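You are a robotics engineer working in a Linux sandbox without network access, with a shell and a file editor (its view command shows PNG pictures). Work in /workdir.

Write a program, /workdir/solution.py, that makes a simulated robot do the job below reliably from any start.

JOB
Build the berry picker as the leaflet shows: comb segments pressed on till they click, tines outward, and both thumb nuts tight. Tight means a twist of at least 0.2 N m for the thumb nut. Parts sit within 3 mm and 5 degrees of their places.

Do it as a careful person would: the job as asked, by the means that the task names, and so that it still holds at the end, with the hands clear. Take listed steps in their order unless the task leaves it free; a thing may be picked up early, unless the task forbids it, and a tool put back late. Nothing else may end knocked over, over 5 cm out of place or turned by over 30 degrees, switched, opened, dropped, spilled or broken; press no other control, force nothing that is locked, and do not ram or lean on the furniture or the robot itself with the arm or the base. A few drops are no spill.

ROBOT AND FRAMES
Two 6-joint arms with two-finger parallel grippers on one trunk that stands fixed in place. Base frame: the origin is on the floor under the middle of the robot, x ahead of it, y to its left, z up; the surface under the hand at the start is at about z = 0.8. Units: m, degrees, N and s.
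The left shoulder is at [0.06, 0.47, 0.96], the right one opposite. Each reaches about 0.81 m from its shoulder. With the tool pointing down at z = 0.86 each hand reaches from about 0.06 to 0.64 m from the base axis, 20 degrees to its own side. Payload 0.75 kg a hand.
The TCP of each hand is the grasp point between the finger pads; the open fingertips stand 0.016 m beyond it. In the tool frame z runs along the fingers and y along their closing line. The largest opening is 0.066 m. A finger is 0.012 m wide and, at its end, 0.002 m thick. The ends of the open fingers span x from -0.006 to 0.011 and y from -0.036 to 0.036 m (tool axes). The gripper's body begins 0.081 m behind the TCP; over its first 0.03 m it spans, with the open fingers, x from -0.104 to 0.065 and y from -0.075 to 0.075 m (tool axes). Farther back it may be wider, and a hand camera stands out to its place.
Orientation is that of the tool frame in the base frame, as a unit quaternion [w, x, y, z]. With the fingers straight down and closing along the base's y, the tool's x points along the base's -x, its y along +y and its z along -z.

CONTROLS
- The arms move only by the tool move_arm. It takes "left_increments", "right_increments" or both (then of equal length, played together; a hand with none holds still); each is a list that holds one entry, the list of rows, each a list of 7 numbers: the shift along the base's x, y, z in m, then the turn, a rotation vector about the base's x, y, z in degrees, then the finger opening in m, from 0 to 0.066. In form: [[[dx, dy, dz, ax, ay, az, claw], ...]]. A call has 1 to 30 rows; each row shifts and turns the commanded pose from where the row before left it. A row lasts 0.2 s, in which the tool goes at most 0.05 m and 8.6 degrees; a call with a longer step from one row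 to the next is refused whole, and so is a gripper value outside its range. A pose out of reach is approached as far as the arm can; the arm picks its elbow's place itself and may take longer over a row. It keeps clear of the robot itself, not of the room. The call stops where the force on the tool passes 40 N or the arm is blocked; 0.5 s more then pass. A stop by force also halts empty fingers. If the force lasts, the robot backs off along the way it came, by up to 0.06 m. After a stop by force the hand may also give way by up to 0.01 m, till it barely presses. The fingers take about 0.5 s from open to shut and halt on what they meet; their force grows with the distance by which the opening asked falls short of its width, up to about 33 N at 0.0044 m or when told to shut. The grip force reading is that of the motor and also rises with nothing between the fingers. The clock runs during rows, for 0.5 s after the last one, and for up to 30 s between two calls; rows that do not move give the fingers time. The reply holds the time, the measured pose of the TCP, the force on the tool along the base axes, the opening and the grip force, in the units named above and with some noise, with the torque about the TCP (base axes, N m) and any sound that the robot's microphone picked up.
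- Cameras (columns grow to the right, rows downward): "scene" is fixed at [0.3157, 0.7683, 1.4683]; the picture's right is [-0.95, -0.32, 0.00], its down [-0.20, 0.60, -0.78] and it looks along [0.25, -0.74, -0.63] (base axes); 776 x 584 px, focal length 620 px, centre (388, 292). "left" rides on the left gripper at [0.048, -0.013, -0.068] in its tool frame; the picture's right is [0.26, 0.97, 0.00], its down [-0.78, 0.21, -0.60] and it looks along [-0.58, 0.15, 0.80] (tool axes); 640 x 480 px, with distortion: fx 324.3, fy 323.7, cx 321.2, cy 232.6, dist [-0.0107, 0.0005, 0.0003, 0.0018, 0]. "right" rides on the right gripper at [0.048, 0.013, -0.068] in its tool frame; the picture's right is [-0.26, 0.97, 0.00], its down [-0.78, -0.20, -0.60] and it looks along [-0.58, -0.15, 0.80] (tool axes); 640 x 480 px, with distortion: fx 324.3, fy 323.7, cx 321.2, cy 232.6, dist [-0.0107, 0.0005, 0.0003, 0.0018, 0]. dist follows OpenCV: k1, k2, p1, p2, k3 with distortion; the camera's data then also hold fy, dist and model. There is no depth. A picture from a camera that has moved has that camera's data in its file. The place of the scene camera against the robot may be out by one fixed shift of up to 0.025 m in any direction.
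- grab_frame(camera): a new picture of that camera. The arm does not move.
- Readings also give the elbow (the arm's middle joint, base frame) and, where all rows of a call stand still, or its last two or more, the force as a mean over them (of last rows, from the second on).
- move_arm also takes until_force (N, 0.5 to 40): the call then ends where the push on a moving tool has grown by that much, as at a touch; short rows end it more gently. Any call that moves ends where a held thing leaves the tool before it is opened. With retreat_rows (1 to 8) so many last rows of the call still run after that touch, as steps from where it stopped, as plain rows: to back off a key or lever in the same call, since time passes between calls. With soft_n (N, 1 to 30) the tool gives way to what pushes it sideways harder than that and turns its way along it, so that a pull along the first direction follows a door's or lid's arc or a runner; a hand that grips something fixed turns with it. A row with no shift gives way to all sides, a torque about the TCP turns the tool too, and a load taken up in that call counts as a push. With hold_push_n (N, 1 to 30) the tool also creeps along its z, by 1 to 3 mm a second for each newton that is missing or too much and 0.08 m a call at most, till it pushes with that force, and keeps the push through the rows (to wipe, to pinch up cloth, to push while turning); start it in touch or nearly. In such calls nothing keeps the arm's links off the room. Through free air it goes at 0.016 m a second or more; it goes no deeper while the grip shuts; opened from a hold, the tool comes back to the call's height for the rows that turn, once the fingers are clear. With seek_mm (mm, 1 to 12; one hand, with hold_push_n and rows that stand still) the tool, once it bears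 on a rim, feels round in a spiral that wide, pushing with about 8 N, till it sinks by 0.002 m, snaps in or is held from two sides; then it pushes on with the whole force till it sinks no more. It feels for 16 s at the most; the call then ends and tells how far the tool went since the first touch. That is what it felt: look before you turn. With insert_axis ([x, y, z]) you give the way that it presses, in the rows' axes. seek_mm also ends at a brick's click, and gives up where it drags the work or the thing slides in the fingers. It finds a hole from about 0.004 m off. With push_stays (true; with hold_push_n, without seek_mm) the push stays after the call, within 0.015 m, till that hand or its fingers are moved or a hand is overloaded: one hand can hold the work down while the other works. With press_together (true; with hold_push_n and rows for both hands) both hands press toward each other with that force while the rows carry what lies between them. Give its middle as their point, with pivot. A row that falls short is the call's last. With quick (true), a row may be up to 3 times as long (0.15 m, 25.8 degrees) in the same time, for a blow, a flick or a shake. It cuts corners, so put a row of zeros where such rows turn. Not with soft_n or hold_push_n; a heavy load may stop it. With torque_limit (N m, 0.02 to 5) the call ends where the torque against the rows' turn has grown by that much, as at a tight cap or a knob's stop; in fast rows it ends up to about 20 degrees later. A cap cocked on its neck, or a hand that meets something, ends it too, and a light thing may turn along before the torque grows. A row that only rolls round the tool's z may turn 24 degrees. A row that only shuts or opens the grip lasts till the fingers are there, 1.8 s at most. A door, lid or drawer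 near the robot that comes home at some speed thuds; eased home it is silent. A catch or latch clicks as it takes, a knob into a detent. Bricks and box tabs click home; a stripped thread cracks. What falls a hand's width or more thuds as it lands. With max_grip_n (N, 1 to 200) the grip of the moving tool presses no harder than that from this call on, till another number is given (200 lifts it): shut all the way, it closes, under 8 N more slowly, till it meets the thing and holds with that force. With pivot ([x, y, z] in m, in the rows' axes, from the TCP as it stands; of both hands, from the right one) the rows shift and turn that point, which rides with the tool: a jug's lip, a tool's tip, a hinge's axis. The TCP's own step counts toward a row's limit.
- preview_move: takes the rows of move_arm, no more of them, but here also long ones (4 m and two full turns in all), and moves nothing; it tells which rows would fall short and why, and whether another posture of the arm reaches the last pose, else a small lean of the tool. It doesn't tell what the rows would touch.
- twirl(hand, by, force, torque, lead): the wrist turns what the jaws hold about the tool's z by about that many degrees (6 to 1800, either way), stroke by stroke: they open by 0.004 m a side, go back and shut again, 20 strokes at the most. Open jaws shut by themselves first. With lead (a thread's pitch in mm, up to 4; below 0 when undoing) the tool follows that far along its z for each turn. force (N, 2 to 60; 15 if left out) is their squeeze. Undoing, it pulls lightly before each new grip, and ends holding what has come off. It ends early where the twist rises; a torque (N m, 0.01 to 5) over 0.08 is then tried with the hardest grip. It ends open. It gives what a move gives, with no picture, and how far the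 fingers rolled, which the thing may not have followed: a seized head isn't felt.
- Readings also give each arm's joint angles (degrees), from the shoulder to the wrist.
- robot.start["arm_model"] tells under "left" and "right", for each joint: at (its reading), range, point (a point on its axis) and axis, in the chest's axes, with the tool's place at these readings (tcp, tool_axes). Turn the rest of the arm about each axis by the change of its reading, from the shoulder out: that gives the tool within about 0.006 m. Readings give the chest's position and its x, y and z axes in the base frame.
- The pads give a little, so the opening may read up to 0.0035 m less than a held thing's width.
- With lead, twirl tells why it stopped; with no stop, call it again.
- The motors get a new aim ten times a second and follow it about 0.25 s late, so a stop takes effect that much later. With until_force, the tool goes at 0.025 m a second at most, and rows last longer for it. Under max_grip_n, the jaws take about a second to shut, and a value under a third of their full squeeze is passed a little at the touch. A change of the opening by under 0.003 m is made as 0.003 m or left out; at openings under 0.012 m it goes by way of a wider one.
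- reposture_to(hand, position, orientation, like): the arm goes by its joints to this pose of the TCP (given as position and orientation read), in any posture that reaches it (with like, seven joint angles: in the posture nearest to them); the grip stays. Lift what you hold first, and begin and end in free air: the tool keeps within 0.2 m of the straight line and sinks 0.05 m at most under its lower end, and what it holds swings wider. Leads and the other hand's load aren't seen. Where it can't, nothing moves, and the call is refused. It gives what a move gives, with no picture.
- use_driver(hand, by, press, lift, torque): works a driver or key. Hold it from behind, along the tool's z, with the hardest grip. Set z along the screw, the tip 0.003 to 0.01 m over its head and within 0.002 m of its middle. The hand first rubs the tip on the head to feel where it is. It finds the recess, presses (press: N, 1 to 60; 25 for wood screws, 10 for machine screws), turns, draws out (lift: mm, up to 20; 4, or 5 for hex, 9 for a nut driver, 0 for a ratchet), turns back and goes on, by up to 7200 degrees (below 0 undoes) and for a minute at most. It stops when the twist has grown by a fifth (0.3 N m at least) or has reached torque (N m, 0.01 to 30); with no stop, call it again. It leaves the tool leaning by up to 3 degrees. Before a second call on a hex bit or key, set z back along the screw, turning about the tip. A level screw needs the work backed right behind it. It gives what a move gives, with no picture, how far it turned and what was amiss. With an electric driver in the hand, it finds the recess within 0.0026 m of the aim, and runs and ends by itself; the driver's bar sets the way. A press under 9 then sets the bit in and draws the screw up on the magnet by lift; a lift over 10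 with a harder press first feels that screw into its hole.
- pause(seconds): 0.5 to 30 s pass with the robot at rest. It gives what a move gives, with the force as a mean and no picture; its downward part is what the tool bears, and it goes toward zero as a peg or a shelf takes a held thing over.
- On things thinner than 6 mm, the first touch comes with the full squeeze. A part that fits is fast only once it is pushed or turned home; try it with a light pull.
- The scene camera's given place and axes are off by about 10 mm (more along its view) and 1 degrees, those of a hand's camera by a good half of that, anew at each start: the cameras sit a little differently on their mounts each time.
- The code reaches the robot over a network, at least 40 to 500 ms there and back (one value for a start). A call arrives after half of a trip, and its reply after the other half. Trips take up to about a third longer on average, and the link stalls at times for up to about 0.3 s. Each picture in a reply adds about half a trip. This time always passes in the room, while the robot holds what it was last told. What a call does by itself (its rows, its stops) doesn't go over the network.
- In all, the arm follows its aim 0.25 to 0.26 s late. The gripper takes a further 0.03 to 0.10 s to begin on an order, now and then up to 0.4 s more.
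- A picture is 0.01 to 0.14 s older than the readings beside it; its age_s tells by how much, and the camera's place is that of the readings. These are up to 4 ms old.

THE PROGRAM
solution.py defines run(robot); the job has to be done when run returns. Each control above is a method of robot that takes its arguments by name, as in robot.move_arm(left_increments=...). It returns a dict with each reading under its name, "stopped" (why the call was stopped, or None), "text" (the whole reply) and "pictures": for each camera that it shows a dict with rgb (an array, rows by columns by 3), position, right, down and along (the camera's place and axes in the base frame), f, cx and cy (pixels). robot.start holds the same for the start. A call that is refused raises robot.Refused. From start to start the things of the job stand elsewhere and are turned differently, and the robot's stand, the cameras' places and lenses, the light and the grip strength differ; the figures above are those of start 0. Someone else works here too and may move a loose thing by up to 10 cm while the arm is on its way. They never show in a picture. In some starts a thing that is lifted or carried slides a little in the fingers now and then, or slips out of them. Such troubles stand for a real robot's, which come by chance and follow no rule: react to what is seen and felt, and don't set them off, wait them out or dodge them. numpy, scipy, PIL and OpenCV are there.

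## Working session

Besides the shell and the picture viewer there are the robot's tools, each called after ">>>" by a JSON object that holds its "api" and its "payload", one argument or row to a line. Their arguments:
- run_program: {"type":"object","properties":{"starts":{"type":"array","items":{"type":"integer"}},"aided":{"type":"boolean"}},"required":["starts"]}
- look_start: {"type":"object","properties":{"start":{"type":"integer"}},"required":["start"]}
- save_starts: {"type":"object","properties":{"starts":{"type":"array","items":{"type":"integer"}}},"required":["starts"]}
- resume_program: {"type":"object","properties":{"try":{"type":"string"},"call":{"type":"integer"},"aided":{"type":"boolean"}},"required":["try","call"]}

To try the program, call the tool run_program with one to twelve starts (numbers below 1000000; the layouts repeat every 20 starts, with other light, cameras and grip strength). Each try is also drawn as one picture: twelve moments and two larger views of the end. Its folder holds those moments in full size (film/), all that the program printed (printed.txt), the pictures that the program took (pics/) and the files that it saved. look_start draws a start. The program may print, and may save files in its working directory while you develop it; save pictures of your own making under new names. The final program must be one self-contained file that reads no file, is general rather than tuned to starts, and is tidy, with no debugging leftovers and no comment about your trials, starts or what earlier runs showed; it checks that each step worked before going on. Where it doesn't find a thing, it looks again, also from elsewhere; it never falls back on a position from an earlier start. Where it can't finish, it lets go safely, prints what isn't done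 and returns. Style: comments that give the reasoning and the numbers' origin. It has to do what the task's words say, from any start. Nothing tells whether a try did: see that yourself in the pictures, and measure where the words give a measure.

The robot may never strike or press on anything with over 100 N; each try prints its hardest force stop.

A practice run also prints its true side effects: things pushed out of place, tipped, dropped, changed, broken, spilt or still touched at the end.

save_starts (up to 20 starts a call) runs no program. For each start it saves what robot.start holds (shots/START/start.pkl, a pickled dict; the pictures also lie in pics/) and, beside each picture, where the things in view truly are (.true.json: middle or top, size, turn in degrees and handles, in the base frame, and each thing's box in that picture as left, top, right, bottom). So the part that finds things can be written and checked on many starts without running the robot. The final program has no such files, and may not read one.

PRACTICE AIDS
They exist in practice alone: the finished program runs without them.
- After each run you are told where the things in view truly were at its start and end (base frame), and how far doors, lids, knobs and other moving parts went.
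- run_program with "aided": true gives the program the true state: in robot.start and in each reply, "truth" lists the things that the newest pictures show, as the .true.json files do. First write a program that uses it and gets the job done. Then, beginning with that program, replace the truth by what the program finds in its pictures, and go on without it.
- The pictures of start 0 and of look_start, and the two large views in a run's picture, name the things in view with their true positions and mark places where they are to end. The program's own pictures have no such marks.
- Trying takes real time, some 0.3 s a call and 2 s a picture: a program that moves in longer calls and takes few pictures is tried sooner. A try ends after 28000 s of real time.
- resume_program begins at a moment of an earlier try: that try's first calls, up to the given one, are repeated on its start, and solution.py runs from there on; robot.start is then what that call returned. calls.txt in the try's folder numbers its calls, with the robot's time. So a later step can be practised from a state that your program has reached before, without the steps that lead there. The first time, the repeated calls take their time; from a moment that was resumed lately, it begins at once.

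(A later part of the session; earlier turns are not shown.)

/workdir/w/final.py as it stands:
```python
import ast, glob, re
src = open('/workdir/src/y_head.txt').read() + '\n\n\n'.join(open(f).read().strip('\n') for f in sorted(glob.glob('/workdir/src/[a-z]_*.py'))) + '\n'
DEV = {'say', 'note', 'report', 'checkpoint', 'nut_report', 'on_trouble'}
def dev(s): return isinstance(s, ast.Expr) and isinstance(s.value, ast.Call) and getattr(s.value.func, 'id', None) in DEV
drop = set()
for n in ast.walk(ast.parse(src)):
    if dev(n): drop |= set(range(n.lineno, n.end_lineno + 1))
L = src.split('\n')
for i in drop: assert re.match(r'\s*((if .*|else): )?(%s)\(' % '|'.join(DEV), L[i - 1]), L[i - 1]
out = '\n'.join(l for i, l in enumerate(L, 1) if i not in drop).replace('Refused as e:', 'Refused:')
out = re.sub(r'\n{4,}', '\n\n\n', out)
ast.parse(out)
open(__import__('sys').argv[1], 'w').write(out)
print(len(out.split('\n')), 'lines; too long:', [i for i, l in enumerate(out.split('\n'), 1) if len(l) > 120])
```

>>> {"api": "run_program", "payload": {
  "starts": [180,182,183,185,187,188,190,191,193,196,197,199],
  "aided": true
}}

```text
start 180: the program ran to its end; ended at 1168 s after 526 calls; force stops 0; side effects: none; picture: runs/043_start180/film.png
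truly, at the start (base frame, m): clamp bar middle [0.485, -0.265, 0.829], turned -90.0 degrees; picker side middle [0.555, 0.285, 0.852], turned -90.0 degrees; picker side middle [0.555, 0.225, 0.852], turned -90.0 degrees; picker back middle [0.605, -0.245, 0.852], turned -90.0 degrees; berry gate middle [0.555, -0.245, 0.847], turned -90.0 degrees; handle plate middle [0.376, -0.284, 0.84], turned -143.0 degrees; comb segment middle [0.497, 0.362, 0.824], turned 112.0 degrees; comb segment middle [0.368, 0.363, 0.824], turned 119.0 degrees; comb segment middle [0.375, -0.053, 0.824], turned -13.0 degrees; comb segment middle [0.403, 0.235, 0.824], turned 78.0 degrees; comb segment middle [0.464, 0.13, 0.824], turned -113.0 degrees; comb segment middle [0.347, 0.122, 0.824], turned 78.0 degrees; thumb nut middle [0.295, -0.163, 0.823], turned -102.0 degrees; thumb nut middle [0.521, -0.095, 0.823], turned -1.0 degrees; picker floor middle [0.475, 0.005, 0.862], turned -90.0 degrees; picker work board middle [0.495, 0.005, 0.807], turned -90.0 degrees
truly, at the end (base frame, m): clamp bar middle [0.388, -0.004, 0.839], turned 91.0 degrees; picker side middle [0.441, 0.059, 0.856], turned -91.0 degrees; picker side middle [0.444, -0.065, 0.856], turned -89.0 degrees; picker back middle [0.502, -0.003, 0.856], turned 91.0 degrees; berry gate middle [0.412, 0.0, 0.86], turned -89.0 degrees; handle plate middle [0.376, -0.284, 0.84], turned -143.0 degrees; comb segment middle [0.35, -0.033, 0.834], turned -89.0 degrees; comb segment middle [0.35, -0.015, 0.834], turned -89.0 degrees; comb segment middle [0.349, 0.039, 0.834], turned -89.0 degrees; comb segment middle [0.351, -0.051, 0.834], turned -89.0 degrees; comb segment middle [0.349, 0.003, 0.834], turned -89.0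 degrees; comb segment middle [0.349, 0.021, 0.834], turned -89.0 degrees; thumb nut middle [0.295, -0.163, 0.823], turned -102.0 degrees; grow bag rim middle [0.479, 0.586, 0.993]; open grow bag middle [0.479, 0.586, 0.876], turned -90.0 degrees
TRUTH floor [-33.  -9.   1.] [('bar', -54.0, 0.9, 10.0, -180, 0), ('side', 0.1, 63.0, 10.0, -2, 0), ('side', 0.9, -61.0, 10.0, 0, 0), ('back', 60.0, -0.0, 10.0, -180, 0), ('gate', -29.9, 4.5, 19.0, 0, 0), ('comb', -54.0, -27.4, 10.0, 0, 0), ('comb', -53.7, -9.4, 10.0, 0, 0), ('comb', -53.7, 44.6, 10.0, 0, 0), ('comb', -53.3, -45.4, 10.0, 0, 0), ('comb', -54.4, 8.6, 10.0, 0, 0), ('comb', -54.0, 26.6, 10.0, 0, 0)]
CHECKPOINT 523 gate 05:17:34 cpu 173 t 1037.0 1158.4
ALL DONE

start 182: the program ran to its end; ended at 1270 s after 554 calls; force stops 0; side effects: none; picture: runs/043_start182/film.png
truly, at the start (base frame, m): clamp bar middle [0.435, -0.315, 0.829], turned -90.0 degrees; picker side middle [0.505, 0.235, 0.852], turned -90.0 degrees; picker side middle [0.505, 0.175, 0.852], turned -90.0 degrees; picker back middle [0.555, -0.295, 0.852], turned -90.0 degrees; berry gate middle [0.505, -0.295, 0.847], turned -90.0 degrees; handle plate middle [0.314, -0.358, 0.84], turned -156.0 degrees; comb segment middle [0.397, 0.311, 0.824], turned 80.0 degrees; comb segment middle [0.501, 0.104, 0.824], turned 58.0 degrees; comb segment middle [0.345, 0.211, 0.824], turned -90.0 degrees; comb segment middle [0.288, 0.166, 0.824], turned -84.0 degrees; comb segment middle [0.345, 0.115, 0.824], turned -90.0 degrees; comb segment middle [0.288, -0.161, 0.824], turned -89.0 degrees; thumb nut middle [0.282, -0.089, 0.823], turned -2.0 degrees; thumb nut middle [0.25, 0.032, 0.823], turned -71.0 degrees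; picker floor middle [0.425, -0.045, 0.862], turned -90.0 degrees; back wall block middle [0.53, -0.295, 0.824], turned -90.0 degrees
truly, at the end (base frame, m): clamp bar middle [0.37, -0.043, 0.839], turned 90.0 degrees; picker side middle [0.424, -0.105, 0.856], turned -92.0 degrees; picker side middle [0.425, 0.017, 0.856], turned -90.0 degrees; picker back middle [0.483, -0.044, 0.856], turned 89.0 degrees; berry gate middle [0.395, -0.043, 0.86], turned -90.0 degrees; handle plate middle [0.314, -0.358, 0.84], turned -156.0 degrees; comb segment middle [0.331, -0.07, 0.834], turned -91.0 degrees; comb segment middle [0.331, -0.016, 0.834], turned -91.0 degrees; comb segment middle [0.331, -0.034, 0.834], turned -91.0 degrees; comb segment middle [0.331, -0.052, 0.834], turned -91.0 degrees; comb segment middle [0.331, -0.088, 0.834], turned -91.0 degrees; comb segment middle [0.332, 0.002, 0.834], turned -91.0 degrees; thumb nut middle [0.386, -0.164, 0.823], turned -71.0 degrees; thumb nut middle [0.25, 0.032, 0.823], turned -71.0 degrees; grow bag rim middle [0.429, 0.536, 0.993]; open grow bag middle [0.429, 0.536, 0.876], turned -90.0 degrees
TRUTH floor [-1.  1. -1.] [('bar', -54.0, 0.1, 10.0, -179, 0), ('side', 1.1, -61.0, 10.0, -1, 0), ('side', -0.1, 61.0, 10.0, 1, 0), ('back', 59.0, 1.0, 10.0, -180, 0), ('gate', -29.0, 0.5, 19.0, 1, 0), ('comb', -54.0, -27.6, 10.0, 0, 0), ('comb', -55.0, 26.4, 10.0, 0, 0), ('comb', -54.7, 8.4, 10.0, 0, 0), ('comb', -54.3, -9.6, 10.0, 0, 0), ('comb', -53.7, -45.6, 10.0, 0, 0), ('comb', -54.3, 44.4, 10.0, 0, 0)]
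CHECKPOINT 551 gate 05:18:54 cpu 230 t 1155.1 1260.3
ALL DONE

start 183: the program ran to its end; ended at 1834 s after 788 calls; force stops 0; side effects: none; picture: runs/043_start183/film.png
truly, at the start (base frame, m): clamp bar middle [0.435, -0.315, 0.829], turned -90.0 degrees; picker side middle [0.505, 0.235, 0.852], turned -90.0 degrees; picker side middle [0.505, 0.175, 0.852], turned -90.0 degrees; picker back middle [0.555, -0.295, 0.852], turned -90.0 degrees; berry gate middle [0.505, -0.295, 0.847], turned -90.0 degrees; handle plate middle [0.319, -0.319, 0.84], turned -54.0 degrees; comb segment middle [0.285, 0.296, 0.824], turned -101.0 degrees; comb segment middle [0.331, -0.007, 0.824], turned 9.0 degrees; comb segment middle [0.345, 0.211, 0.824], turned -90.0 degrees; comb segment middle [0.4, 0.305, 0.824], turned -73.0 degrees; comb segment middle [0.472, 0.082, 0.824], turned 77.0 degrees; comb segment middle [0.286, -0.175, 0.824], turned 82.0 degrees; thumb nut middle [0.452, -0.166, 0.823], turned -62.0 degrees; thumb nut middle [0.278, 0.022, 0.823], turned 128.0 degrees; picker floor middle [0.425, -0.045, 0.862], turned -90.0 degrees; picker work board middle [0.445, -0.045, 0.807], turned -90.0 degrees
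truly, at the end (base frame, m): clamp bar middle [0.369, -0.042, 0.839], turned -91.0 degrees; picker side middle [0.424, 0.018, 0.856], turned -90.0 degrees; picker side middle [0.422, -0.105, 0.856], turned -91.0 degrees; picker back middle [0.482, -0.044, 0.856], turned 89.0 degrees; berry gate middle [0.395, -0.041, 0.86], turned -91.0 degrees; handle plate middle [0.319, -0.319, 0.84], turned -54.0 degrees; comb segment middle [0.33, -0.069, 0.834], turned -91.0 degrees; comb segment middle [0.331, 0.003, 0.834], turned -91.0 degrees; comb segment middle [0.33, -0.033, 0.834], turned -91.0 degrees; comb segment middle [0.33, -0.087, 0.834], turned -91.0 degrees; comb segment middle [0.33, -0.051, 0.834], turned -91.0 degrees; comb segment middle [0.331, -0.015, 0.834], turned -91.0 degrees; thumb nut middle [0.452, -0.164, 0.823], turned -62.0 degrees; thumb nut middle [0.354, 0.088, 0.823], turned 100.0 degrees; grow bag rim middle [0.429, 0.536, 0.993]; open grow bag middle [0.429, 0.536, 0.876], turned -90.0 degrees
TRUTH floor [-2.  2. -1.] [('bar', -54.0, 0.1, 10.0, 0, 0), ('side', -0.1, 61.0, 10.0, 1, 0), ('side', 0.1, -62.0, 10.0, 0, 0), ('back', 59.0, 0.0, 10.0, -180, 0), ('gate', -28.0, 1.5, 19.0, 0, 7), ('comb', -54.0, -27.6, 10.0, 0, 0), ('comb', -54.3, 44.4, 10.0, 0, 0), ('comb', -54.7, 8.4, 10.0, 0, 0), ('comb', -53.7, -45.6, 10.0, 0, 0), ('comb', -54.3, -9.6, 10.0, 0, 0), ('comb', -54.0, 26.4, 10.0, 0, 0)]
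CHECKPOINT 785 gate 05:33:56 cpu 416 t 1579.1 1824.7
ALL DONE

start 185: the program ran to its end; ended at 1664 s after 677 calls; force stops 0; side effects: none; picture: runs/043_start185/film.png
truly, at the start (base frame, m): clamp bar middle [0.526, -0.411, 0.829], turned 118.0 degrees; picker side middle [0.605, 0.185, 0.852], turned -90.0 degrees; picker side middle [0.605, 0.125, 0.852], turned -90.0 degrees; picker back middle [0.655, -0.345, 0.852], turned -90.0 degrees; berry gate middle [0.605, -0.345, 0.847], turned -90.0 degrees; handle plate middle [0.395, -0.295, 0.84], turned 94.0 degrees; comb segment middle [0.462, 0.308, 0.809], turned -87.0 degrees; comb segment middle [0.414, 0.109, 0.824], turned -90.0 degrees; comb segment middle [0.361, 0.253, 0.824], turned -29.0 degrees; comb segment middle [0.37, -0.086, 0.824], turned -24.0 degrees; comb segment middle [0.506, 0.209, 0.824], turned -165.0 degrees; comb segment middle [0.444, 0.017, 0.824], turned -90.0 degrees; thumb nut middle [0.51, -0.252, 0.823], turned 137.0 degrees; thumb nut middle [0.524, 0.049, 0.823], turned 77.0 degrees; picker floor middle [0.525, -0.095, 0.862], turned -90.0 degrees; picker work board middle [0.545, -0.095, 0.807], turned -90.0 degrees
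truly, at the end (base frame, m): clamp bar middle [0.384, -0.052, 0.839], turned -89.0 degrees; picker side middle [0.437, 0.011, 0.856], turned -89.0 degrees; picker side middle [0.439, -0.111, 0.856], turned -91.0 degrees; picker back middle [0.497, -0.051, 0.856], turned -89.0 degrees; berry gate middle [0.406, -0.05, 0.86], turned 91.0 degrees; handle plate middle [0.395, -0.295, 0.84], turned 94.0 degrees; comb segment middle [0.346, -0.097, 0.834], turned -89.0 degrees; comb segment middle [0.345, -0.043, 0.834], turned -89.0 degrees; comb segment middle [0.345, -0.061, 0.834], turned -89.0 degrees; comb segment middle [0.345, -0.007, 0.834], turned -89.0 degrees; comb segment middle [0.346, -0.079, 0.834], turned -89.0 degrees; comb segment middle [0.345, -0.025, 0.834], turned -89.0 degrees; thumb nut middle [0.51, -0.252, 0.823], turned 137.0 degrees; grow bag rim middle [0.529, 0.486, 0.993]; open grow bag middle [0.529, 0.486, 0.876], turned -90.0 degrees
TRUTH floor [-87.  44.   1.] [('bar', -53.0, -0.1, 10.0, 0, 0), ('side', 0.1, 62.0, 10.0, 0, 0), ('side', -0.0, -60.0, 10.0, -2, 0), ('back', 59.0, -1.0, 10.0, 0, 0), ('gate', -28.0, 1.5, 19.0, -180, 6), ('comb', -54.3, -44.4, 10.0, 0, 0), ('comb', -54.3, 9.6, 10.0, 0, 0), ('comb', -54.7, -8.4, 10.0, 0, 0), ('comb', -53.7, 45.6, 10.0, 0, 0), ('comb', -54.0, -26.4, 10.0, 0, 0), ('comb', -54.0, 27.6, 10.0, 0, 0)]
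CHECKPOINT 674 gate 05:29:29 cpu 368 t 1528.3 1654.7
ALL DONE

start 187: the program ran to its end; ended at 1047 s after 592 calls; force stops 0; side effects: none; picture: runs/043_start187/film.png
truly, at the start (base frame, m): clamp bar middle [0.444, -0.353, 0.822], turned -105.0 degrees; picker side middle [0.505, 0.285, 0.852], turned -90.0 degrees; picker side middle [0.505, 0.225, 0.852], turned -90.0 degrees; picker back middle [0.555, -0.245, 0.852], turned -90.0 degrees; berry gate middle [0.505, -0.245, 0.847], turned -90.0 degrees; handle plate middle [0.336, -0.295, 0.84], turned 88.0 degrees; comb segment middle [0.38, 0.375, 0.824], turned -113.0 degrees; comb segment middle [0.302, 0.319, 0.824], turned 87.0 degrees; comb segment middle [0.393, 0.252, 0.824], turned 21.0 degrees; comb segment middle [0.477, 0.137, 0.824], turned 48.0 degrees; comb segment middle [0.289, 0.205, 0.824], turned -78.0 degrees; comb segment middle [0.31, 0.114, 0.824], turned -146.0 degrees; thumb nut middle [0.337, -0.187, 0.823], turned 14.0 degrees; thumb nut middle [0.258, 0.012, 0.823], turned -91.0 degrees; back wall block middle [0.53, -0.245, 0.824], turned -90.0 degrees; picker floor middle [0.425, 0.005, 0.862], turned -90.0 degrees
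truly, at the end (base frame, m): clamp bar middle [0.37, 0.008, 0.839], turned 89.0 degrees; picker side middle [0.424, 0.069, 0.856], turned -90.0 degrees; picker side middle [0.424, -0.053, 0.856], turned -92.0 degrees; picker back middle [0.483, 0.007, 0.856], turned -90.0 degrees; berry gate middle [0.392, 0.01, 0.86], turned 90.0 degrees; handle plate middle [0.336, -0.295, 0.84], turned 88.0 degrees; comb segment middle [0.331, -0.037, 0.834], turned -91.0 degrees; comb segment middle [0.331, -0.019, 0.834], turned -91.0 degrees; comb segment middle [0.331, 0.035, 0.834], turned -91.0 degrees; comb segment middle [0.331, 0.017, 0.834], turned -91.0 degrees; comb segment middle [0.332, 0.053, 0.834], turned -91.0 degrees; comb segment middle [0.331, -0.001, 0.834], turned -91.0 degrees; thumb nut middle [0.337, -0.187, 0.823], turned 14.0 degrees; thumb nut middle [0.258, 0.012, 0.823], turned -91.0 degrees; grow bag rim middle [0.429, 0.586, 0.993]; open grow bag middle [0.429, 0.586, 0.876], turned -90.0 degrees
TRUTH floor [-1.  2. -1.] [('bar', -54.0, 0.1, 10.0, -180, 0), ('side', -1.1, 62.0, 10.0, 1, 0), ('side', 1.0, -60.0, 10.0, -1, 0), ('back', 59.0, 1.0, 10.0, 1, 0), ('gate', -32.0, 2.4, 19.0, -179, 8), ('comb', -53.7, -45.6, 10.0, 0, 0), ('comb', -54.0, -27.6, 10.0, 0, 0), ('comb', -55.0, 26.4, 10.0, 0, 0), ('comb', -54.7, 8.4, 10.0, 0, 0), ('comb', -54.3, 44.4, 10.0, 0, 0), ('comb', -54.3, -9.6, 10.0, 0, 0)]
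CHECKPOINT 589 gate 05:17:19 cpu 196 t 930.9 1038.7
ALL DONE

start 188: the program ran to its end; ended at 1283 s after 612 calls; force stops 0; side effects: none; picture: runs/043_start188/film.png
truly, at the start (base frame, m): clamp bar middle [0.425, -0.362, 0.829], turned 78.0 degrees; picker side middle [0.505, 0.235, 0.852], turned -90.0 degrees; picker side middle [0.505, 0.175, 0.852], turned -90.0 degrees; picker back middle [0.555, -0.295, 0.852], turned -90.0 degrees; berry gate middle [0.505, -0.295, 0.847], turned -90.0 degrees; handle plate middle [0.321, -0.363, 0.84], turned -85.0 degrees; comb segment middle [0.345, 0.307, 0.824], turned -90.0 degrees; comb segment middle [0.345, 0.259, 0.824], turned -90.0 degrees; comb segment middle [0.292, 0.044, 0.824], turned 84.0 degrees; comb segment middle [0.302, 0.155, 0.824], turned 130.0 degrees; comb segment middle [0.459, 0.112, 0.824], turned 89.0 degrees; comb segment middle [0.44, 0.07, 0.824], turned -88.0 degrees; thumb nut middle [0.346, -0.217, 0.823], turned -59.0 degrees; thumb nut middle [0.259, -0.199, 0.823], turned 73.0 degrees; picker floor middle [0.425, -0.045, 0.862], turned -90.0 degrees; picker work board middle [0.445, -0.045, 0.807], turned -90.0 degrees
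truly, at the end (base frame, m): clamp bar middle [0.369, -0.045, 0.839], turned 90.0 degrees; picker side middle [0.423, -0.106, 0.856], turned -90.0 degrees; picker side middle [0.423, 0.016, 0.856], turned -89.0 degrees; picker back middle [0.482, -0.044, 0.856], turned 90.0 degrees; berry gate middle [0.392, -0.043, 0.86], turned 90.0 degrees; handle plate middle [0.321, -0.363, 0.84], turned -85.0 degrees; comb segment middle [0.331, -0.09, 0.834], turned -90.0 degrees; comb segment middle [0.33, -0.054, 0.834], turned -90.0 degrees; comb segment middle [0.33, -0.018, 0.834], turned -90.0 degrees; comb segment middle [0.33, 0.0, 0.834], turned -90.0 degrees; comb segment middle [0.331, -0.072, 0.834], turned -90.0 degrees; comb segment middle [0.33, -0.036, 0.834], turned -90.0 degrees; thumb nut middle [0.346, -0.217, 0.823], turned -59.0 degrees; thumb nut middle [0.259, -0.199, 0.823], turned 73.0 degrees; grow bag rim middle [0.429, 0.536, 0.993]; open grow bag middle [0.429, 0.536, 0.876], turned -90.0 degrees
TRUTH floor [-2.  0.  0.] [('bar', -54.0, 0.0, 10.0, 180, 0), ('side', 0.0, -61.0, 10.0, 0, 0), ('side', 0.0, 61.0, 10.0, 1, 0), ('back', 59.0, 1.0, 10.0, 180, 0), ('gate', -31.0, 2.0, 19.0, 180, 2), ('comb', -53.5, -45.0, 10.0, 0, 0), ('comb', -54.5, -9.0, 10.0, 0, 0), ('comb', -54.5, 27.0, 10.0, 0, 0), ('comb', -54.5, 45.0, 10.0, 0, 0), ('comb', -53.5, -27.0, 10.0, 0, 0), ('comb', -54.5, 9.0, 10.0, 0, 0)]
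CHECKPOINT 609 gate 05:21:55 cpu 271 t 1171.3 1275.5
ALL DONE

start 190: the program ran to its end; ended at 931 s after 530 calls; force stops 0; side effects: none; picture: runs/043_start190/film.png
truly, at the start (base frame, m): clamp bar middle [0.485, -0.265, 0.829], turned -90.0 degrees; picker side middle [0.555, 0.285, 0.852], turned -90.0 degrees; picker side middle [0.555, 0.225, 0.852], turned -90.0 degrees; picker back middle [0.605, -0.245, 0.852], turned -90.0 degrees; berry gate middle [0.555, -0.245, 0.847], turned -90.0 degrees; handle plate middle [0.363, -0.366, 0.84], turned 165.0 degrees; comb segment middle [0.392, 0.26, 0.824], turned -70.0 degrees; comb segment middle [0.394, 0.309, 0.824], turned -90.0 degrees; comb segment middle [0.331, 0.065, 0.824], turned -72.0 degrees; comb segment middle [0.394, 0.213, 0.824], turned -90.0 degrees; comb segment middle [0.499, -0.094, 0.824], turned -77.0 degrees; comb segment middle [0.48, 0.149, 0.824], turned -4.0 degrees; thumb nut middle [0.312, -0.195, 0.823], turned 60.0 degrees; thumb nut middle [0.375, -0.02, 0.823], turned 140.0 degrees; picker floor middle [0.475, 0.005, 0.862], turned -90.0 degrees; picker work board middle [0.495, 0.005, 0.807], turned -90.0 degrees
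truly, at the end (base frame, m): clamp bar middle [0.4, -0.001, 0.839], turned -89.0 degrees; picker side middle [0.452, 0.063, 0.856], turned -90.0 degrees; picker side middle [0.455, -0.06, 0.856], turned -90.0 degrees; picker back middle [0.513, 0.002, 0.856], turned 92.0 degrees; berry gate middle [0.424, 0.004, 0.86], turned -89.0 degrees; handle plate middle [0.363, -0.366, 0.84], turned 165.0 degrees; comb segment middle [0.361, 0.007, 0.834], turned -89.0 degrees; comb segment middle [0.361, -0.011, 0.834], turned -89.0 degrees; comb segment middle [0.36, 0.043, 0.834], turned -89.0 degrees; comb segment middle [0.361, 0.025, 0.834], turned -89.0 degrees; comb segment middle [0.362, -0.029, 0.834], turned -89.0 degrees; comb segment middle [0.362, -0.047, 0.834], turned -89.0 degrees; thumb nut middle [0.312, -0.195, 0.823], turned 60.0 degrees; thumb nut middle [0.404, -0.117, 0.823], turned 131.0 degrees; grow bag rim middle [0.479, 0.586, 0.993]; open grow bag middle [0.479, 0.586, 0.876], turned -90.0 degrees
TRUTH floor [-21.  -5.   1.] [('bar', -54.0, -0.1, 10.0, 0, 0), ('side', -0.9, 63.0, 10.0, -1, 0), ('side', -0.0, -60.0, 10.0, -1, 0), ('back', 59.0, 1.0, 10.0, -179, 0), ('gate', -29.9, 4.5, 19.0, 0, 1), ('comb', -54.4, 8.6, 10.0, 0, 0), ('comb', -54.7, -9.4, 10.0, 0, 0), ('comb', -54.7, 44.6, 10.0, 0, 0), ('comb', -54.0, 26.6, 10.0, 0, 0), ('comb', -54.0, -27.4, 10.0, 0, 0), ('comb', -54.3, -45.4, 10.0, 0, 0)]
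CHECKPOINT 527 gate 05:12:07 cpu 154 t 832.5 922.2
ALL DONE

start 191: the program ran to its end; ended at 1356 s after 642 calls; force stops 0; side effects: none; picture: runs/043_start191/film.png
truly, at the start (base frame, m): clamp bar middle [0.435, -0.315, 0.829], turned -90.0 degrees; picker side middle [0.505, 0.235, 0.852], turned -90.0 degrees; picker side middle [0.505, 0.175, 0.852], turned -90.0 degrees; picker back middle [0.555, -0.295, 0.852], turned -90.0 degrees; berry gate middle [0.505, -0.295, 0.847], turned -90.0 degrees; handle plate middle [0.33, -0.341, 0.84], turned -117.0 degrees; comb segment middle [0.283, 0.298, 0.824], turned 12.0 degrees; comb segment middle [0.497, 0.313, 0.824], turned 102.0 degrees; comb segment middle [0.365, 0.266, 0.824], turned 107.0 degrees; comb segment middle [0.345, 0.163, 0.824], turned -90.0 degrees; comb segment middle [0.282, -0.067, 0.824], turned 79.0 degrees; comb segment middle [0.345, 0.067, 0.824], turned -90.0 degrees; thumb nut middle [0.326, 0.012, 0.823], turned 11.0 degrees; thumb nut middle [0.379, 0.11, 0.823], turned 166.0 degrees; picker floor middle [0.425, -0.045, 0.862], turned -90.0 degrees; picker work board middle [0.445, -0.045, 0.807], turned -90.0 degrees
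truly, at the end (base frame, m): clamp bar middle [0.37, -0.045, 0.839], turned -92.0 degrees; picker side middle [0.426, 0.015, 0.856], turned -91.0 degrees; picker side middle [0.422, -0.107, 0.856], turned -92.0 degrees; picker back middle [0.483, -0.047, 0.856], turned -92.0 degrees; berry gate middle [0.394, -0.045, 0.86], turned -92.0 degrees; handle plate middle [0.33, -0.341, 0.84], turned -117.0 degrees; comb segment middle [0.331, -0.089, 0.834], turned -92.0 degrees; comb segment middle [0.332, -0.053, 0.834], turned -92.0 degrees; comb segment middle [0.332, -0.035, 0.835], turned -92.0 degrees; comb segment middle [0.331, -0.071, 0.834], turned -92.0 degrees; comb segment middle [0.333, 0.001, 0.834], turned -92.0 degrees; comb segment middle [0.333, -0.017, 0.834], turned -92.0 degrees; thumb nut middle [0.445, 0.074, 0.823], turned 135.0 degrees; thumb nut middle [0.379, 0.11, 0.823], turned 166.0 degrees; grow bag rim middle [0.429, 0.536, 0.993]; open grow bag middle [0.429, 0.536, 0.876], turned -90.0 degrees
TRUTH floor [ 0. -1. -2.] [('bar', -55.0, -0.9, 10.0, 0, 0), ('side', -1.1, 61.0, 10.0, 1, 0), ('side', -0.9, -61.1, 10.0, 0, 0), ('back', 58.0, 1.0, 10.0, 0, 0), ('gate', -33.0, -0.2, 19.0, 0, 7), ('comb', -53.9, -46.3, 10.0, 0, 0), ('comb', -54.2, -10.2, 10.0, 0, 0), ('comb', -54.8, 7.7, 11.0, 0, 0), ('comb', -54.6, -28.3, 10.0, 0, 0), ('comb', -55.1, 43.8, 10.0, 0, 0), ('comb', -54.5, 25.8, 10.0, 0, 0)]
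CHECKPOINT 639 gate 05:23:03 cpu 255 t 980.6 1347.7
ALL DONE

start 193: the program ran to its end; ended at 1025 s after 547 calls; force stops 0; side effects: none; picture: runs/043_start193/film.png
truly, at the start (base frame, m): clamp bar middle [0.419, -0.245, 0.829], turned 93.0 degrees; picker side middle [0.505, 0.335, 0.852], turned -90.0 degrees; picker side middle [0.505, 0.275, 0.852], turned -90.0 degrees; picker back middle [0.555, -0.195, 0.852], turned -90.0 degrees; berry gate middle [0.505, -0.195, 0.847], turned -90.0 degrees; handle plate middle [0.335, -0.225, 0.84], turned -90.0 degrees; comb segment middle [0.303, 0.401, 0.824], turned -3.0 degrees; comb segment middle [0.485, 0.149, 0.824], turned 85.0 degrees; comb segment middle [0.39, 0.316, 0.824], turned -159.0 degrees; comb segment middle [0.287, 0.266, 0.824], turned -104.0 degrees; comb segment middle [0.34, 0.198, 0.824], turned -73.0 degrees; comb segment middle [0.267, 0.109, 0.824], turned 22.0 degrees; thumb nut middle [0.324, 0.136, 0.823], turned 174.0 degrees; thumb nut middle [0.284, -0.081, 0.823], turned -110.0 degrees; picker floor middle [0.425, 0.055, 0.862], turned -90.0 degrees; picker work board middle [0.445, 0.055, 0.807], turned -90.0 degrees
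truly, at the end (base frame, m): clamp bar middle [0.354, 0.013, 0.839], turned 90.0 degrees; picker side middle [0.407, 0.074, 0.856], turned -89.0 degrees; picker side middle [0.408, -0.049, 0.856], turned -90.0 degrees; picker back middle [0.466, 0.013, 0.856], turned -90.0 degrees; berry gate middle [0.379, 0.012, 0.86], turned -90.0 degrees; handle plate middle [0.335, -0.225, 0.84], turned -90.0 degrees; comb segment middle [0.315, -0.033, 0.834], turned -90.0 degrees; comb segment middle [0.315, -0.015, 0.834], turned -90.0 degrees; comb segment middle [0.315, 0.021, 0.834], turned -90.0 degrees; comb segment middle [0.315, 0.003, 0.834], turned -90.0 degrees; comb segment middle [0.315, 0.039, 0.834], turned -90.0 degrees; comb segment middle [0.315, 0.057, 0.834], turned -90.0 degrees; thumb nut middle [0.324, 0.136, 0.823], turned 174.0 degrees; thumb nut middle [0.284, -0.081, 0.823], turned -110.0 degrees; grow bag rim middle [0.429, 0.636, 0.993]; side wall block middle [0.515, 0.308, 0.824], turned 0.0 degrees
TRUTH floor [-17. -42.   0.] [('bar', -54.0, 0.0, 10.0, 180, 0), ('side', -1.0, 61.0, 10.0, 1, 0), ('side', 0.0, -62.0, 10.0, 0, 0), ('back', 58.0, 0.0, 10.0, 0, 0), ('gate', -29.0, -1.0, 19.0, 0, 4), ('comb', -54.5, -46.0, 10.0, 0, 0), ('comb', -54.5, -28.0, 10.0, 0, 0), ('comb', -54.5, 8.0, 10.0, 0, 0), ('comb', -54.5, -10.0, 10.0, 0, 0), ('comb', -54.5, 26.0, 10.0, 0, 1), ('comb', -54.5, 44.0, 10.0, 0, 0)]
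CHECKPOINT 544 gate 05:16:30 cpu 192 t 920.9 1017.1
ALL DONE

start 196: the program ran to its end; ended at 950 s after 527 calls; force stops 0; side effects: none; picture: runs/043_start196/film.png
truly, at the start (base frame, m): clamp bar middle [0.358, -0.241, 0.829], turned -65.0 degrees; picker side middle [0.505, 0.235, 0.852], turned -90.0 degrees; picker side middle [0.505, 0.175, 0.852], turned -90.0 degrees; picker back middle [0.555, -0.295, 0.852], turned -90.0 degrees; berry gate middle [0.505, -0.295, 0.847], turned -90.0 degrees; handle plate middle [0.335, -0.42, 0.84], turned -76.0 degrees; comb segment middle [0.429, 0.321, 0.824], turned 78.0 degrees; comb segment middle [0.345, 0.259, 0.824], turned -90.0 degrees; comb segment middle [0.274, 0.159, 0.824], turned -167.0 degrees; comb segment middle [0.28, -0.067, 0.824], turned 28.0 degrees; comb segment middle [0.449, 0.091, 0.824], turned 33.0 degrees; comb segment middle [0.366, 0.115, 0.824], turned -1.0 degrees; thumb nut middle [0.268, 0.017, 0.823], turned 79.0 degrees; thumb nut middle [0.262, -0.173, 0.823], turned -46.0 degrees; picker floor middle [0.425, -0.045, 0.862], turned -90.0 degrees; side wall block middle [0.515, 0.205, 0.824], turned 0.0 degrees
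truly, at the end (base frame, m): clamp bar middle [0.37, -0.043, 0.839], turned -90.0 degrees; picker side middle [0.425, 0.02, 0.856], turned -92.0 degrees; picker side middle [0.424, -0.104, 0.856], turned -91.0 degrees; picker back middle [0.484, -0.044, 0.856], turned 89.0 degrees; berry gate middle [0.394, -0.038, 0.86], turned -90.0 degrees; handle plate middle [0.335, -0.42, 0.84], turned -76.0 degrees; comb segment middle [0.332, -0.087, 0.834], turned -90.0 degrees; comb segment middle [0.332, -0.069, 0.834], turned -90.0 degrees; comb segment middle [0.332, -0.015, 0.834], turned -90.0 degrees; comb segment middle [0.332, 0.003, 0.834], turned -90.0 degrees; comb segment middle [0.332, -0.051, 0.834], turned -90.0 degrees; comb segment middle [0.332, -0.033, 0.834], turned -90.0 degrees; thumb nut middle [0.355, 0.207, 0.823], turned 71.0 degrees; thumb nut middle [0.262, -0.173, 0.823], turned -46.0 degrees; grow bag rim middle [0.429, 0.536, 0.993]; open grow bag middle [0.429, 0.536, 0.876], turned -90.0 degrees
TRUTH floor [0. 2. 0.] [('bar', -55.0, 0.0, 10.0, 0, 0), ('side', 0.0, 63.0, 10.0, -2, 0), ('side', -1.0, -61.0, 10.0, -1, 0), ('back', 59.0, -1.0, 10.0, 179, 0), ('gate', -31.0, 5.0, 19.0, 0, 1), ('comb', -54.5, -44.0, 10.0, 0, 0), ('comb', -54.5, -26.0, 10.0, 0, 0), ('comb', -54.5, 28.0, 10.0, 0, 0), ('comb', -54.5, 46.0, 10.0, 0, 0), ('comb', -54.5, -8.0, 10.0, 0, 0), ('comb', -54.5, 10.0, 10.0, 0, 0)]
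CHECKPOINT 524 gate 05:13:32 cpu 141 t 834.2 941.7
ALL DONE

start 197: the program ran to its end; ended at 3415 s after 1288 calls; force stops 0; side effects: none; picture: runs/043_start197/film.png
truly, at the start (base frame, m): clamp bar middle [0.485, -0.217, 0.829], turned -74.0 degrees; picker side middle [0.555, 0.285, 0.852], turned -90.0 degrees; picker side middle [0.555, 0.225, 0.852], turned -90.0 degrees; picker back middle [0.605, -0.245, 0.852], turned -90.0 degrees; berry gate middle [0.555, -0.245, 0.847], turned -90.0 degrees; handle plate middle [0.364, -0.332, 0.84], turned -174.0 degrees; comb segment middle [0.367, 0.373, 0.824], turned 67.0 degrees; comb segment middle [0.394, 0.309, 0.824], turned -90.0 degrees; comb segment middle [0.386, 0.244, 0.824], turned 137.0 degrees; comb segment middle [0.545, 0.377, 0.824], turned 80.0 degrees; comb segment middle [0.394, 0.165, 0.824], turned -90.0 degrees; comb segment middle [0.387, 0.124, 0.824], turned -76.0 degrees; thumb nut middle [0.378, -0.116, 0.823], turned -163.0 degrees; thumb nut middle [0.424, -0.205, 0.823], turned -111.0 degrees; picker floor middle [0.475, 0.005, 0.862], turned -90.0 degrees; picker work board middle [0.495, 0.005, 0.807], turned -90.0 degrees
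truly, at the end (base frame, m): clamp bar middle [0.387, -0.008, 0.839], turned -87.0 degrees; picker side middle [0.437, 0.056, 0.856], turned -86.0 degrees; picker side middle [0.443, -0.067, 0.856], turned -86.0 degrees; picker back middle [0.499, -0.001, 0.856], turned -87.0 degrees; berry gate middle [0.409, -0.182, 0.83], turned -51.0 degrees; handle plate middle [0.364, -0.332, 0.84], turned -174.0 degrees; comb segment middle [0.349, -0.037, 0.834], turned -87.0 degrees; comb segment middle [0.348, -0.019, 0.834], turned -87.0 degrees; comb segment middle [0.348, -0.001, 0.834], turned -87.0 degrees; comb segment middle [0.35, -0.055, 0.834], turned -87.0 degrees; comb segment middle [0.347, 0.017, 0.834], turned -87.0 degrees; comb segment middle [0.346, 0.035, 0.834], turned -87.0 degrees; thumb nut middle [0.367, -0.117, 0.823], turned -172.0 degrees; grow bag rim middle [0.479, 0.586, 0.993]; open grow bag middle [0.479, 0.586, 0.876], turned -90.0 degrees
 0), ('comb', -126.0, -42.0, 19.0, -87.0, 0), ('comb', -127.0, -24.0, 19.0, -87.0, 0), ('comb', -127.0, -6.0, 19.0, -87.0, 0), ('comb', -125.0, -60.0, 19.0, -87.0, 0), ('comb', -128.0, 12.0, 19.0, -87.0, 1), ('comb', -129.0, 30.0, 19.0, -87.0, 0), ('nut', -108.0, -122.0, 8.0, -172.0, 0), ('nut', -63.0, -218.0, 8.0, -107.0, 0), ('floor', -34.0, -10.0, 47.0, -87.0, 0), ('back wall block', 103.0, -252.0, 9.0, -89.0, 0)]
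CHECKPOINT 1285 trouble 06:05:13 cpu 930 t 3342.6 3386.8
END too many troubles

start 199: the program ran to its end; ended at 3067 s after 1217 calls; force stops 0; side effects: none; picture: runs/043_start199/film.png
truly, at the start (base frame, m): clamp bar middle [0.401, -0.152, 0.829], turned 5.0 degrees; picker side middle [0.505, 0.235, 0.852], turned -90.0 degrees; picker side middle [0.505, 0.175, 0.852], turned -90.0 degrees; picker back middle [0.555, -0.295, 0.852], turned -90.0 degrees; berry gate middle [0.505, -0.295, 0.847], turned -90.0 degrees; handle plate middle [0.359, -0.363, 0.84], turned 3.0 degrees; comb segment middle [0.345, 0.307, 0.824], turned -90.0 degrees; comb segment middle [0.345, 0.259, 0.824], turned -90.0 degrees; comb segment middle [0.253, 0.099, 0.824], turned -17.0 degrees; comb segment middle [0.286, -0.068, 0.824], turned -173.0 degrees; comb segment middle [0.342, 0.155, 0.824], turned -43.0 degrees; comb segment middle [0.281, 0.007, 0.824], turned 90.0 degrees; thumb nut middle [0.473, 0.064, 0.823], turned -9.0 degrees; thumb nut middle [0.456, -0.21, 0.823], turned 171.0 degrees; picker floor middle [0.425, -0.045, 0.862], turned -90.0 degrees; picker work board middle [0.445, -0.045, 0.807], turned -90.0 degrees
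truly, at the end (base frame, m): clamp bar middle [0.369, -0.037, 0.839], turned -92.0 degrees; picker side middle [0.421, -0.098, 0.856], turned -93.0 degrees; picker side middle [0.424, 0.023, 0.856], turned -90.0 degrees; picker back middle [0.482, -0.039, 0.856], turned -91.0 degrees; berry gate middle [0.355, -0.233, 0.818], turned -165.0 degrees; handle plate middle [0.359, -0.363, 0.84], turned 3.0 degrees; comb segment middle [0.329, -0.08, 0.834], turned -91.0 degrees; comb segment middle [0.33, -0.062, 0.834], turned -91.0 degrees; comb segment middle [0.331, -0.026, 0.834], turned -91.0 degrees; comb segment middle [0.332, 0.01, 0.834], turned -91.0 degrees; comb segment middle [0.33, -0.044, 0.834], turned -91.0 degrees; comb segment middle [0.331, -0.008, 0.834], turned -91.0 degrees; thumb nut middle [0.473, 0.064, 0.823], turned -9.0 degrees; thumb nut middle [0.456, -0.215, 0.823], turned 168.0 degrees; grow bag rim middle [0.429, 0.536, 0.993]; open grow bag middle [0.429, 0.536, 0.876], turned -90.0 degrees
-318.0, 25.0, 3.0, 0), ('comb', -96.0, -35.0, 19.0, -91.0, 0), ('comb', -95.0, -17.0, 19.0, -91.0, 1), ('comb', -94.0, 19.0, 19.0, -91.0, 0), ('comb', -93.0, 55.0, 19.0, -91.0, 0), ('comb', -95.0, 1.0, 19.0, -91.0, 0), ('comb', -94.0, 37.0, 19.0, -91.0, 0), ('nut', 48.0, 109.0, 8.0, -9.0, 0), ('nut', 31.0, -170.0, 8.0, 168.0, 0), ('floor', -2.0, 7.0, 47.0, -91.0, 0), ('back wall block', 102.0, -251.0, 9.0, -90.0, 0)]
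CHECKPOINT 1214 trouble 05:58:29 cpu 831 t 2448.6 3054.5
END too many troubles
```

```bash
cd /workdir; python w/final.py solution.py >/dev/null; for s in 197 199; do echo == $s; sed -n '/STEP gate/,$p' runs/043_start$s/log.txt | grep -E "Trying|DROPPED|^TRUE|^found gate|DRAW|END|ALL DONE|^carry|TIDY|  gap |at part|SLID" | python -c "
import sys,re
last=None
for l in sys.stdin:
    l=' '.join(l.split())
    if l.startswith('TRUE'): l='TRUE '+str(re.findall(r\"\('gate'[^)]*\)\",l))
    if l.startswith('found'): last=l;continue
    if last: print('   ',last);last=None
    print(l[:100],end='\n' if l.startswith(('TRUE','DRAW')) else ' | ')
"; done
```

```text
== 197
carry gate right 1.5 lean 15 [ 0.08 -0.25 0.01] [-0.06 -0.01 0.02] | at part [-0.29 -0.55 0.95 -0.2 0.17 0.05] | gap 0.0051 0.0078 | DROPPED ON PURPOSE | Trying again: the gate has slipped out of the fingers | TRUE ["('gate', 71.0, -141.0, 3.0, -73.0, 87)"]
    found gate 1.06 [ 47. -149. 1.] 18 86
DRAW OUT gate right [ 92.65 -134.63 8.03] [53.53 0. 0. ]
    found gate 1.16 [ 42. -151. 1.] 18 86
DRAW OUT gate right [ 87.31 -136.58 8.05] [24.36 24.36 0. ]
    found gate 1.15 [ 38. -151. 1.] 17 86
DRAW OUT gate right [ 83.9 -137.49 7.98] [35.1 20.26 0. ]
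    found gate 1.12 [ 34. -151. 1.] 15 86
DRAW OUT gate right [ 80.35 -138.88 7.9 ] [41.36 23.88 0. ]
    found gate 1.15 [ 69. -131. 1.] 15 86
DRAW OUT gate right [ 115.12 -118.66 8.32] [-26.16 -15.1 0. ]
    found gate 1.09 [ 60. -135. 1.] 15 86
Trying again: the gate gets no nearer to its place | TRUE ["('gate', 85.0, -128.0, 3.0, -76.0, 87)"]
DRAW OUT gate right [ 106.4 -123.25 7.87] [-9. 33.61 0. ]
    found gate 1.11 [ 50. -143. 1.] 22 86
DRAW OUT gate right [ 94.79 -125.34 7.74] [26.86 26.86 0. ]
    found gate 1.08 [ 44. -146. 0.] 22 86
DRAW OUT gate right [ 88.61 -127.43 7.49] [30. -8.04 0. ]
    found gate 1.12 [ 40. -147. 1.] 21 86
DRAW OUT gate right [ 84.65 -129.63 7.91] [27.16 15.68 0. ]
    found gate 1.12 [ 35. -149. 1.] 21 86
DRAW OUT gate right [ 79.74 -131.85 7.72] [25.95 25.95 0. ]
    found gate 1.10 [ 30. -154. 1.] 25 86
Trying again: the gate gets no nearer to its place | TRUE ["('gate', 53.0, -143.0, 3.0, -66.0, 87)"]
    found gate 1.06 [ 30. -153. 0.] 24 86
DRAW OUT gate right [ 73.79 -133.47 7.4 ] [25.05 25.05 0. ]
    found gate 1.08 [ 24. -155. 0.] 23 86
DRAW OUT gate right [ 68.5 -136.55 7.5 ] [23.58 23.58 0. ]
    found gate 1.10 [ 20. -156. 1.] 23 86
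DRAW OUT gate right [ 64.49 -137.77 7.68] [51.19 13.72 0. ]
    found gate 1.09 [ 13. -159. 1.] 23 86
DRAW OUT gate right [ 56.91 -140.96 7.92] [31.81 8.52 0. ]
    found gate 1.08 [ 8. -163. 0.] 25 86
DRAW OUT gate right [ 51.01 -142.98 7.66] [62.43 16.73 0. ]
    found gate 1.11 [ 4. -167. 0.] 27 86
Trying again: the gate gets no nearer to its place | TRUE ["('gate', 26.0, -154.0, 3.0, -63.0, 87)"]
DRAW OUT gate right [ 46.61 -144.8 7.48] [51.63 13.83 0. ]
    found gate 1.04 [ 2. -169. 1.] 29 87
DRAW OUT gate right [ 43.46 -145.28 7.21] [54.59 14.63 0. ]
    found gate 1.06 [ -2. -171. -0.] 31 86
DRAW OUT gate right [ 38.86 -146.35 7.22] [53.11 14.23 0. ]
    found gate 1.01 [ -6. -175. -0.] 34 86
DRAW OUT gate right [ 33.86 -148.27 7.03] [41.03 23.69 0. ]
    found gate 1.07 [ -9. -178. -1.] 36 86
DRAW OUT gate right [ 29.57 -149.73 6.52] [31.04 8.32 0. ]
    found gate 1.07 [ -11. -180. -0.] 37 86
Trying again: the gate gets no nearer to its place | TRUE ["('gate', 8.0, -164.0, 3.0, -52.0, 87)"]
DRAW OUT gate right [ 26.87 -150.66 6.84] [-29.45 -7.89 0. ]
    found gate 1.07 [ -30. -193. -0.] 44 86
DRAW OUT gate right [ 4.74 -160.23 6.76] [ 0. 32.24 0. ]
    found gate 1.04 [ -32. -195. 1.] 44 87
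DRAW OUT gate right [ 2.7 -161.51 6.85] [-34.04 -9.12 0. ]
    found gate 1.03 [ -55. -202. 0.] 40 86
DRAW OUT gate right [ -19. -170.32 7.31] [-15.94 27.6 0. ]
    found gate 0.88 [ -60. -183. 4.] 45 101
DRAW OUT gate right [ -25.95 -150.86 -1.81] [-34.17 -19.73 0. ]
    found gate 0.89 [ -84. -198. 1.] 37 110
Trying again: the gate gets no nearer to its place | TRUE ["('gate', -66.0, -187.0, 15.0, -51.0, 120)"]
    found gate 0.75 [ -86. -204. 2.] 35 92
Trying again: no gate can be brought to its place | TRUE ["('gate', -66.0, -187.0, 15.0, -51.0, 120)"]
    found gate 0.64 [ -84. -203. 8.] 32 87
Trying again: no gate can be brought to its place | TRUE ["('gate', -66.0, -187.0, 15.0, -51.0, 120)"]
END too many troubles | == 199
carry gate right 0.1 lean 5 [ 0.08 -0.25 0.01] [-0.03 -0. 0.02] | at part [-0.24 -0.02 -0.42 -0.12 -0.05 0.03] | gap 0.0042 0.0078 | fit SLID 0.88 n44/44 [-0.1 0. 3.3 0. 0.2 0. ] | DROPPED ON PURPOSE | Trying again: the gate has slipped out of the fingers | TRUE ["('gate', 14.0, -118.0, 3.0, 162.0, 87)"]
    found gate 1.02 [ 7. -143. 1.] 72 86
DRAW OUT gate right [ 21.35 -96.83 7.6 ] [54.27 0. 0. ]
    found gate 1.11 [ 8. -145. 1.] 73 86
DRAW OUT gate right [ 21.13 -99.35 7.54] [81.82 0. 0. ]
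    found gate 0.97 [ 9. -149. 17.] 76 106
DRAW OUT gate right [ 20.27 -103.88 6.99] [42.07 11.27 0. ]
    found gate 0.95 [ 9. -152. 18.] 77 108
DRAW OUT gate right [ 19.14 -107.32 6.8 ] [51.05 13.68 0. ]
    found gate 0.96 [ 7. -156. 20.] 76 111
DRAW OUT gate right [ 18.28 -112.94 6.95] [34.13 9.15 0. ]
    found gate 0.90 [ 8. -158. 21.] 77 112
Trying again: the gate gets no nearer to its place | TRUE ["('gate', 12.0, -135.0, 12.0, 167.0, 112)"]
DRAW OUT gate right [ 17.83 -115. 7.17] [34.48 19.91 0. ]
    found gate 0.87 [ 8. -160. 22.] 78 114
DRAW OUT gate right [ 17.47 -116.58 6.5 ] [-25.99 25.99 0. ]
    found gate 0.86 [ 8. -158. 21.] 81 111
DRAW OUT gate right [ 15.19 -114.29 6.91] [48.25 27.86 0. ]
    found gate 0.88 [ 9. -160. 22.] 82 112
DRAW OUT gate right [ 15.59 -116.5 6.93] [35.1 20.26 0. ]
    found gate 0.89 [ 9. -164. 23.] 84 114
DRAW OUT gate right [ 13.9 -120.01 6.38] [-15.54 26.91 0. ]
    found gate 0.91 [ 11. -163. 22.] 88 113
Trying again: the gate gets no nearer to its place | TRUE ["('gate', 11.0, -140.0, 12.0, 179.0, 112)"]
    found gate 0.60 [ 14. -167. 5.] 91 92
carry gate right 4.0 lean -5 [ 0.01 -0.17 0. ] [ 0.02 -0. 0.07] | at part [-0.01 0.38 -0.5 -0.17 0.16 0.02] | gap 0.0189 0.0519 | Trying again: the gate is not between the fingers | TRUE ["('gate', 14.0, -136.0, 11.0, 180.0, 110)"]
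    found gate 0.95 [ 15. -161. 19.] 89 109
DRAW OUT gate right [ 14.95 -115.44 7.23] [34.09 19.68 0. ]
    found gate 0.95 [ 14. -163. 20.] 90 110
DRAW OUT gate right [ 14.6 -117.92 7.06] [36.29 36.29 0. ]
    found gate 0.94 [ 15. -164. 20.] 90 111
DRAW OUT gate right [ 14.94 -118.67 7.07] [-27.28 27.28 0. ]
    found gate 0.87 [ 15. -167. 22.] 91 114
DRAW OUT gate right [ 14.58 -122.66 6.68] [-11.36 42.39 0. ]
    found gate 0.93 [ 16. -165. 21.] 92 113
DRAW OUT gate right [ 14.75 -121.16 6.53] [-24.77 24.77 0. ]
    found gate 0.94 [ 15. -167. 21.] 94 111
Trying again: the gate gets no nearer to its place | TRUE ["('gate', 12.0, -143.0, 12.0, -176.0, 112)"]
DRAW OUT gate right [ 11.34 -122.79 7.18] [ 0. 38.63 0. ]
    found gate 1.07 [ 18. -151. 1.] 88 86
DRAW OUT gate right [ 19.06 -103.37 7.61] [-33.35 8.94 0. ]
    found gate 1.11 [ -6. -147. 1.] 88 87
DRAW OUT gate right [ -4.49 -99.37 7.3 ] [29.82 -7.99 0. ]
    found gate 1.06 [ -4. -153. 1.] 89 86
DRAW OUT gate right [ -3.25 -105.41 7.6 ] [-26.49 26.49 0. ]
    found gate 1.09 [ -6. -157. 1.] 95 86
DRAW OUT gate right [ -10.06 -109.8 7.73] [26.46 26.46 0. ]
    found gate 1.07 [ -4. -161. 1.] 97 87
Trying again: the gate gets no nearer to its place | TRUE ["('gate', -7.0, -136.0, 3.0, -173.0, 87)"]
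    found gate 0.99 [ -4. -161. 1.] 97 86
DRAW OUT gate right [ -9.62 -113.48 7.5 ] [-29.87 8. 0. ]
    found gate 1.09 [ -9. -163. 0.] 99 86
DRAW OUT gate right [ -16.38 -115.81 7.41] [36.88 21.29 0. ]
    found gate 1.08 [ -4. -166. 1.] 104 86
DRAW OUT gate right [ -15.65 -119.5 7.46] [41.11 23.74 0. ]
    found gate 0.99 [ -2. -168. 17.] 105 106
DRAW OUT gate right [ -13.74 -123.09 6.88] [-29.75 7.97 0. ]
    found gate 1.09 [ -22. -170. 1.] 105 86
DRAW OUT gate right [ -34.65 -123.64 7.35] [-28.54 28.54 0. ]
    found gate 1.11 [ -26. -172. 0.] 106 86
Trying again: the gate gets no nearer to its place | TRUE ["('gate', -33.0, -147.0, 3.0, -164.0, 87)"]
DRAW OUT gate right [ -38.51 -125.77 7.48] [-26.66 15.39 0. ]
    found gate 1.11 [ -34. -175. 1.] 106 86
DRAW OUT gate right [ -46.75 -128.94 7.45] [ -8.4 -31.34 0. ]
    found gate 1.13 [ -41. -200. 0.] 106 86
DRAW OUT gate right [ -53.81 -154.25 7.3 ] [15.61 27.03 0. ]
    found gate 1.11 [ -40. -203. 1.] 106 86
DRAW OUT gate right [ -52.64 -157.09 7.43] [ 8.04 30. 0. ]
    found gate 1.12 [ -39. -205. 0.] 105 86
DRAW OUT gate right [ -51.92 -159.26 7.27] [-29.75 -7.97 0. ]
    found gate 1.12 [ -63. -213. 1.] 105 86
Trying again: the gate gets no nearer to its place | TRUE ["('gate', -70.0, -188.0, 3.0, -165.0, 87)"]
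END too many troubles | 
```

```bash
cd /workdir && for s in 180 182 183 185 187 188 190 191 193 196; do echo == $s; sed -n '/STEP gate/,$p' runs/043_start$s/log.txt | sed -n '/^TRUE/,$p' | grep -E "Trying|^TRUE|DRAW|END|ALL DONE|^carry|TIDY|  gap |SLID" | python -c "
import sys,re
for l in sys.stdin:
    l=' '.join(l.split())
    if l.startswith('TRUE'): l='TRUE '+str(re.findall(r\"\('gate'[^)]*\)\",l))[9:]
    if l.startswith(('carry','DRAW')): l=l.split('[')[0]
    print(l[:70],end=' | ')
print()
"; done
```

```text
== 180
TRUE , 80.0, -204.0, 32.0, -91.0, 7)"] | carry gate right 1.6 lean -15  | gap 0.0042 0.0078 | fit SLID 0.61 n50/50 [-0.5 -6.2 2.4 -8.5 1. 0.1] | ALL DONE | 
== 182
TRUE , 77.0, -246.0, 32.0, -90.0, 0)"] | carry gate right 0.0 lean 0  | gap 0.005 0.0078 | ALL DONE | 
== 183
TRUE , 23.0, -155.0, 11.0, 142.0, 67)"] | DRAW OUT gate right  | DRAW OUT gate right  | carry gate right 1.3 lean 0  | gap 0.0506 0.0519 | carry gate right 0.6 lean -10  | gap 0.0508 0.0519 | ALL DONE | 
== 185
TRUE , 76.0, -301.0, 19.0, -91.0, 90)"] | carry gate right 1.2 lean -15  | gap 0.0505 0.0519 | ALL DONE | 
== 187
TRUE , 89.0, -270.0, 21.0, -93.0, 87)"] | carry gate right 5.2 lean -30  | gap 0.0508 0.0519 | ALL DONE | 
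== 188
TRUE , 82.0, -307.0, 18.0, -100.0, 89)"] | carry gate right 0.9 lean -15  | gap 0.0508 0.0519 | ALL DONE | 
== 190
TRUE , 77.0, -250.0, 32.0, -90.0, 0)"] | carry gate right 3.2 lean -20  | gap 0.0064 0.0078 | ALL DONE | 
== 191
TRUE , 32.0, -219.0, 13.0, -115.0, 113)"] | DRAW OUT gate right  | DRAW OUT gate right  | DRAW OUT gate right  | DRAW OUT gate right  | DRAW OUT gate right  | Trying again: the gate gets no nearer to its place | TRUE , 26.0, -201.0, 3.0, -115.0, 87)"] | carry gate right 5.3 lean 10  | gap 0.0506 0.0519 | ALL DONE | 
== 193
TRUE , -37.0, -208.0, 9.0, -28.0, 82)"] | carry gate right 3.2 lean -20  | gap 0.0508 0.0519 | ALL DONE | 
== 196
TRUE , 76.0, -251.0, 32.0, -90.0, 7)"] | carry gate right 0.3 lean -5  | gap 0.0048 0.0078 | fit SLID 0.89 n43/43 [ 3.1 0. -3.7 0.1 -4.1 -0.6] | fit SLID 0.53 n42/42 [ 0.9 -0. 6. 0.1 -0.6 -0. ] | fit SLID 0.78 n42/42 [-1.2 -3.3 -2.7 -4.4 0.7 -0.1] | fit SLID 0.58 n40/40 [-1.8 0.2 4.5 0. 3.1 0.4] | ALL DONE | 
```

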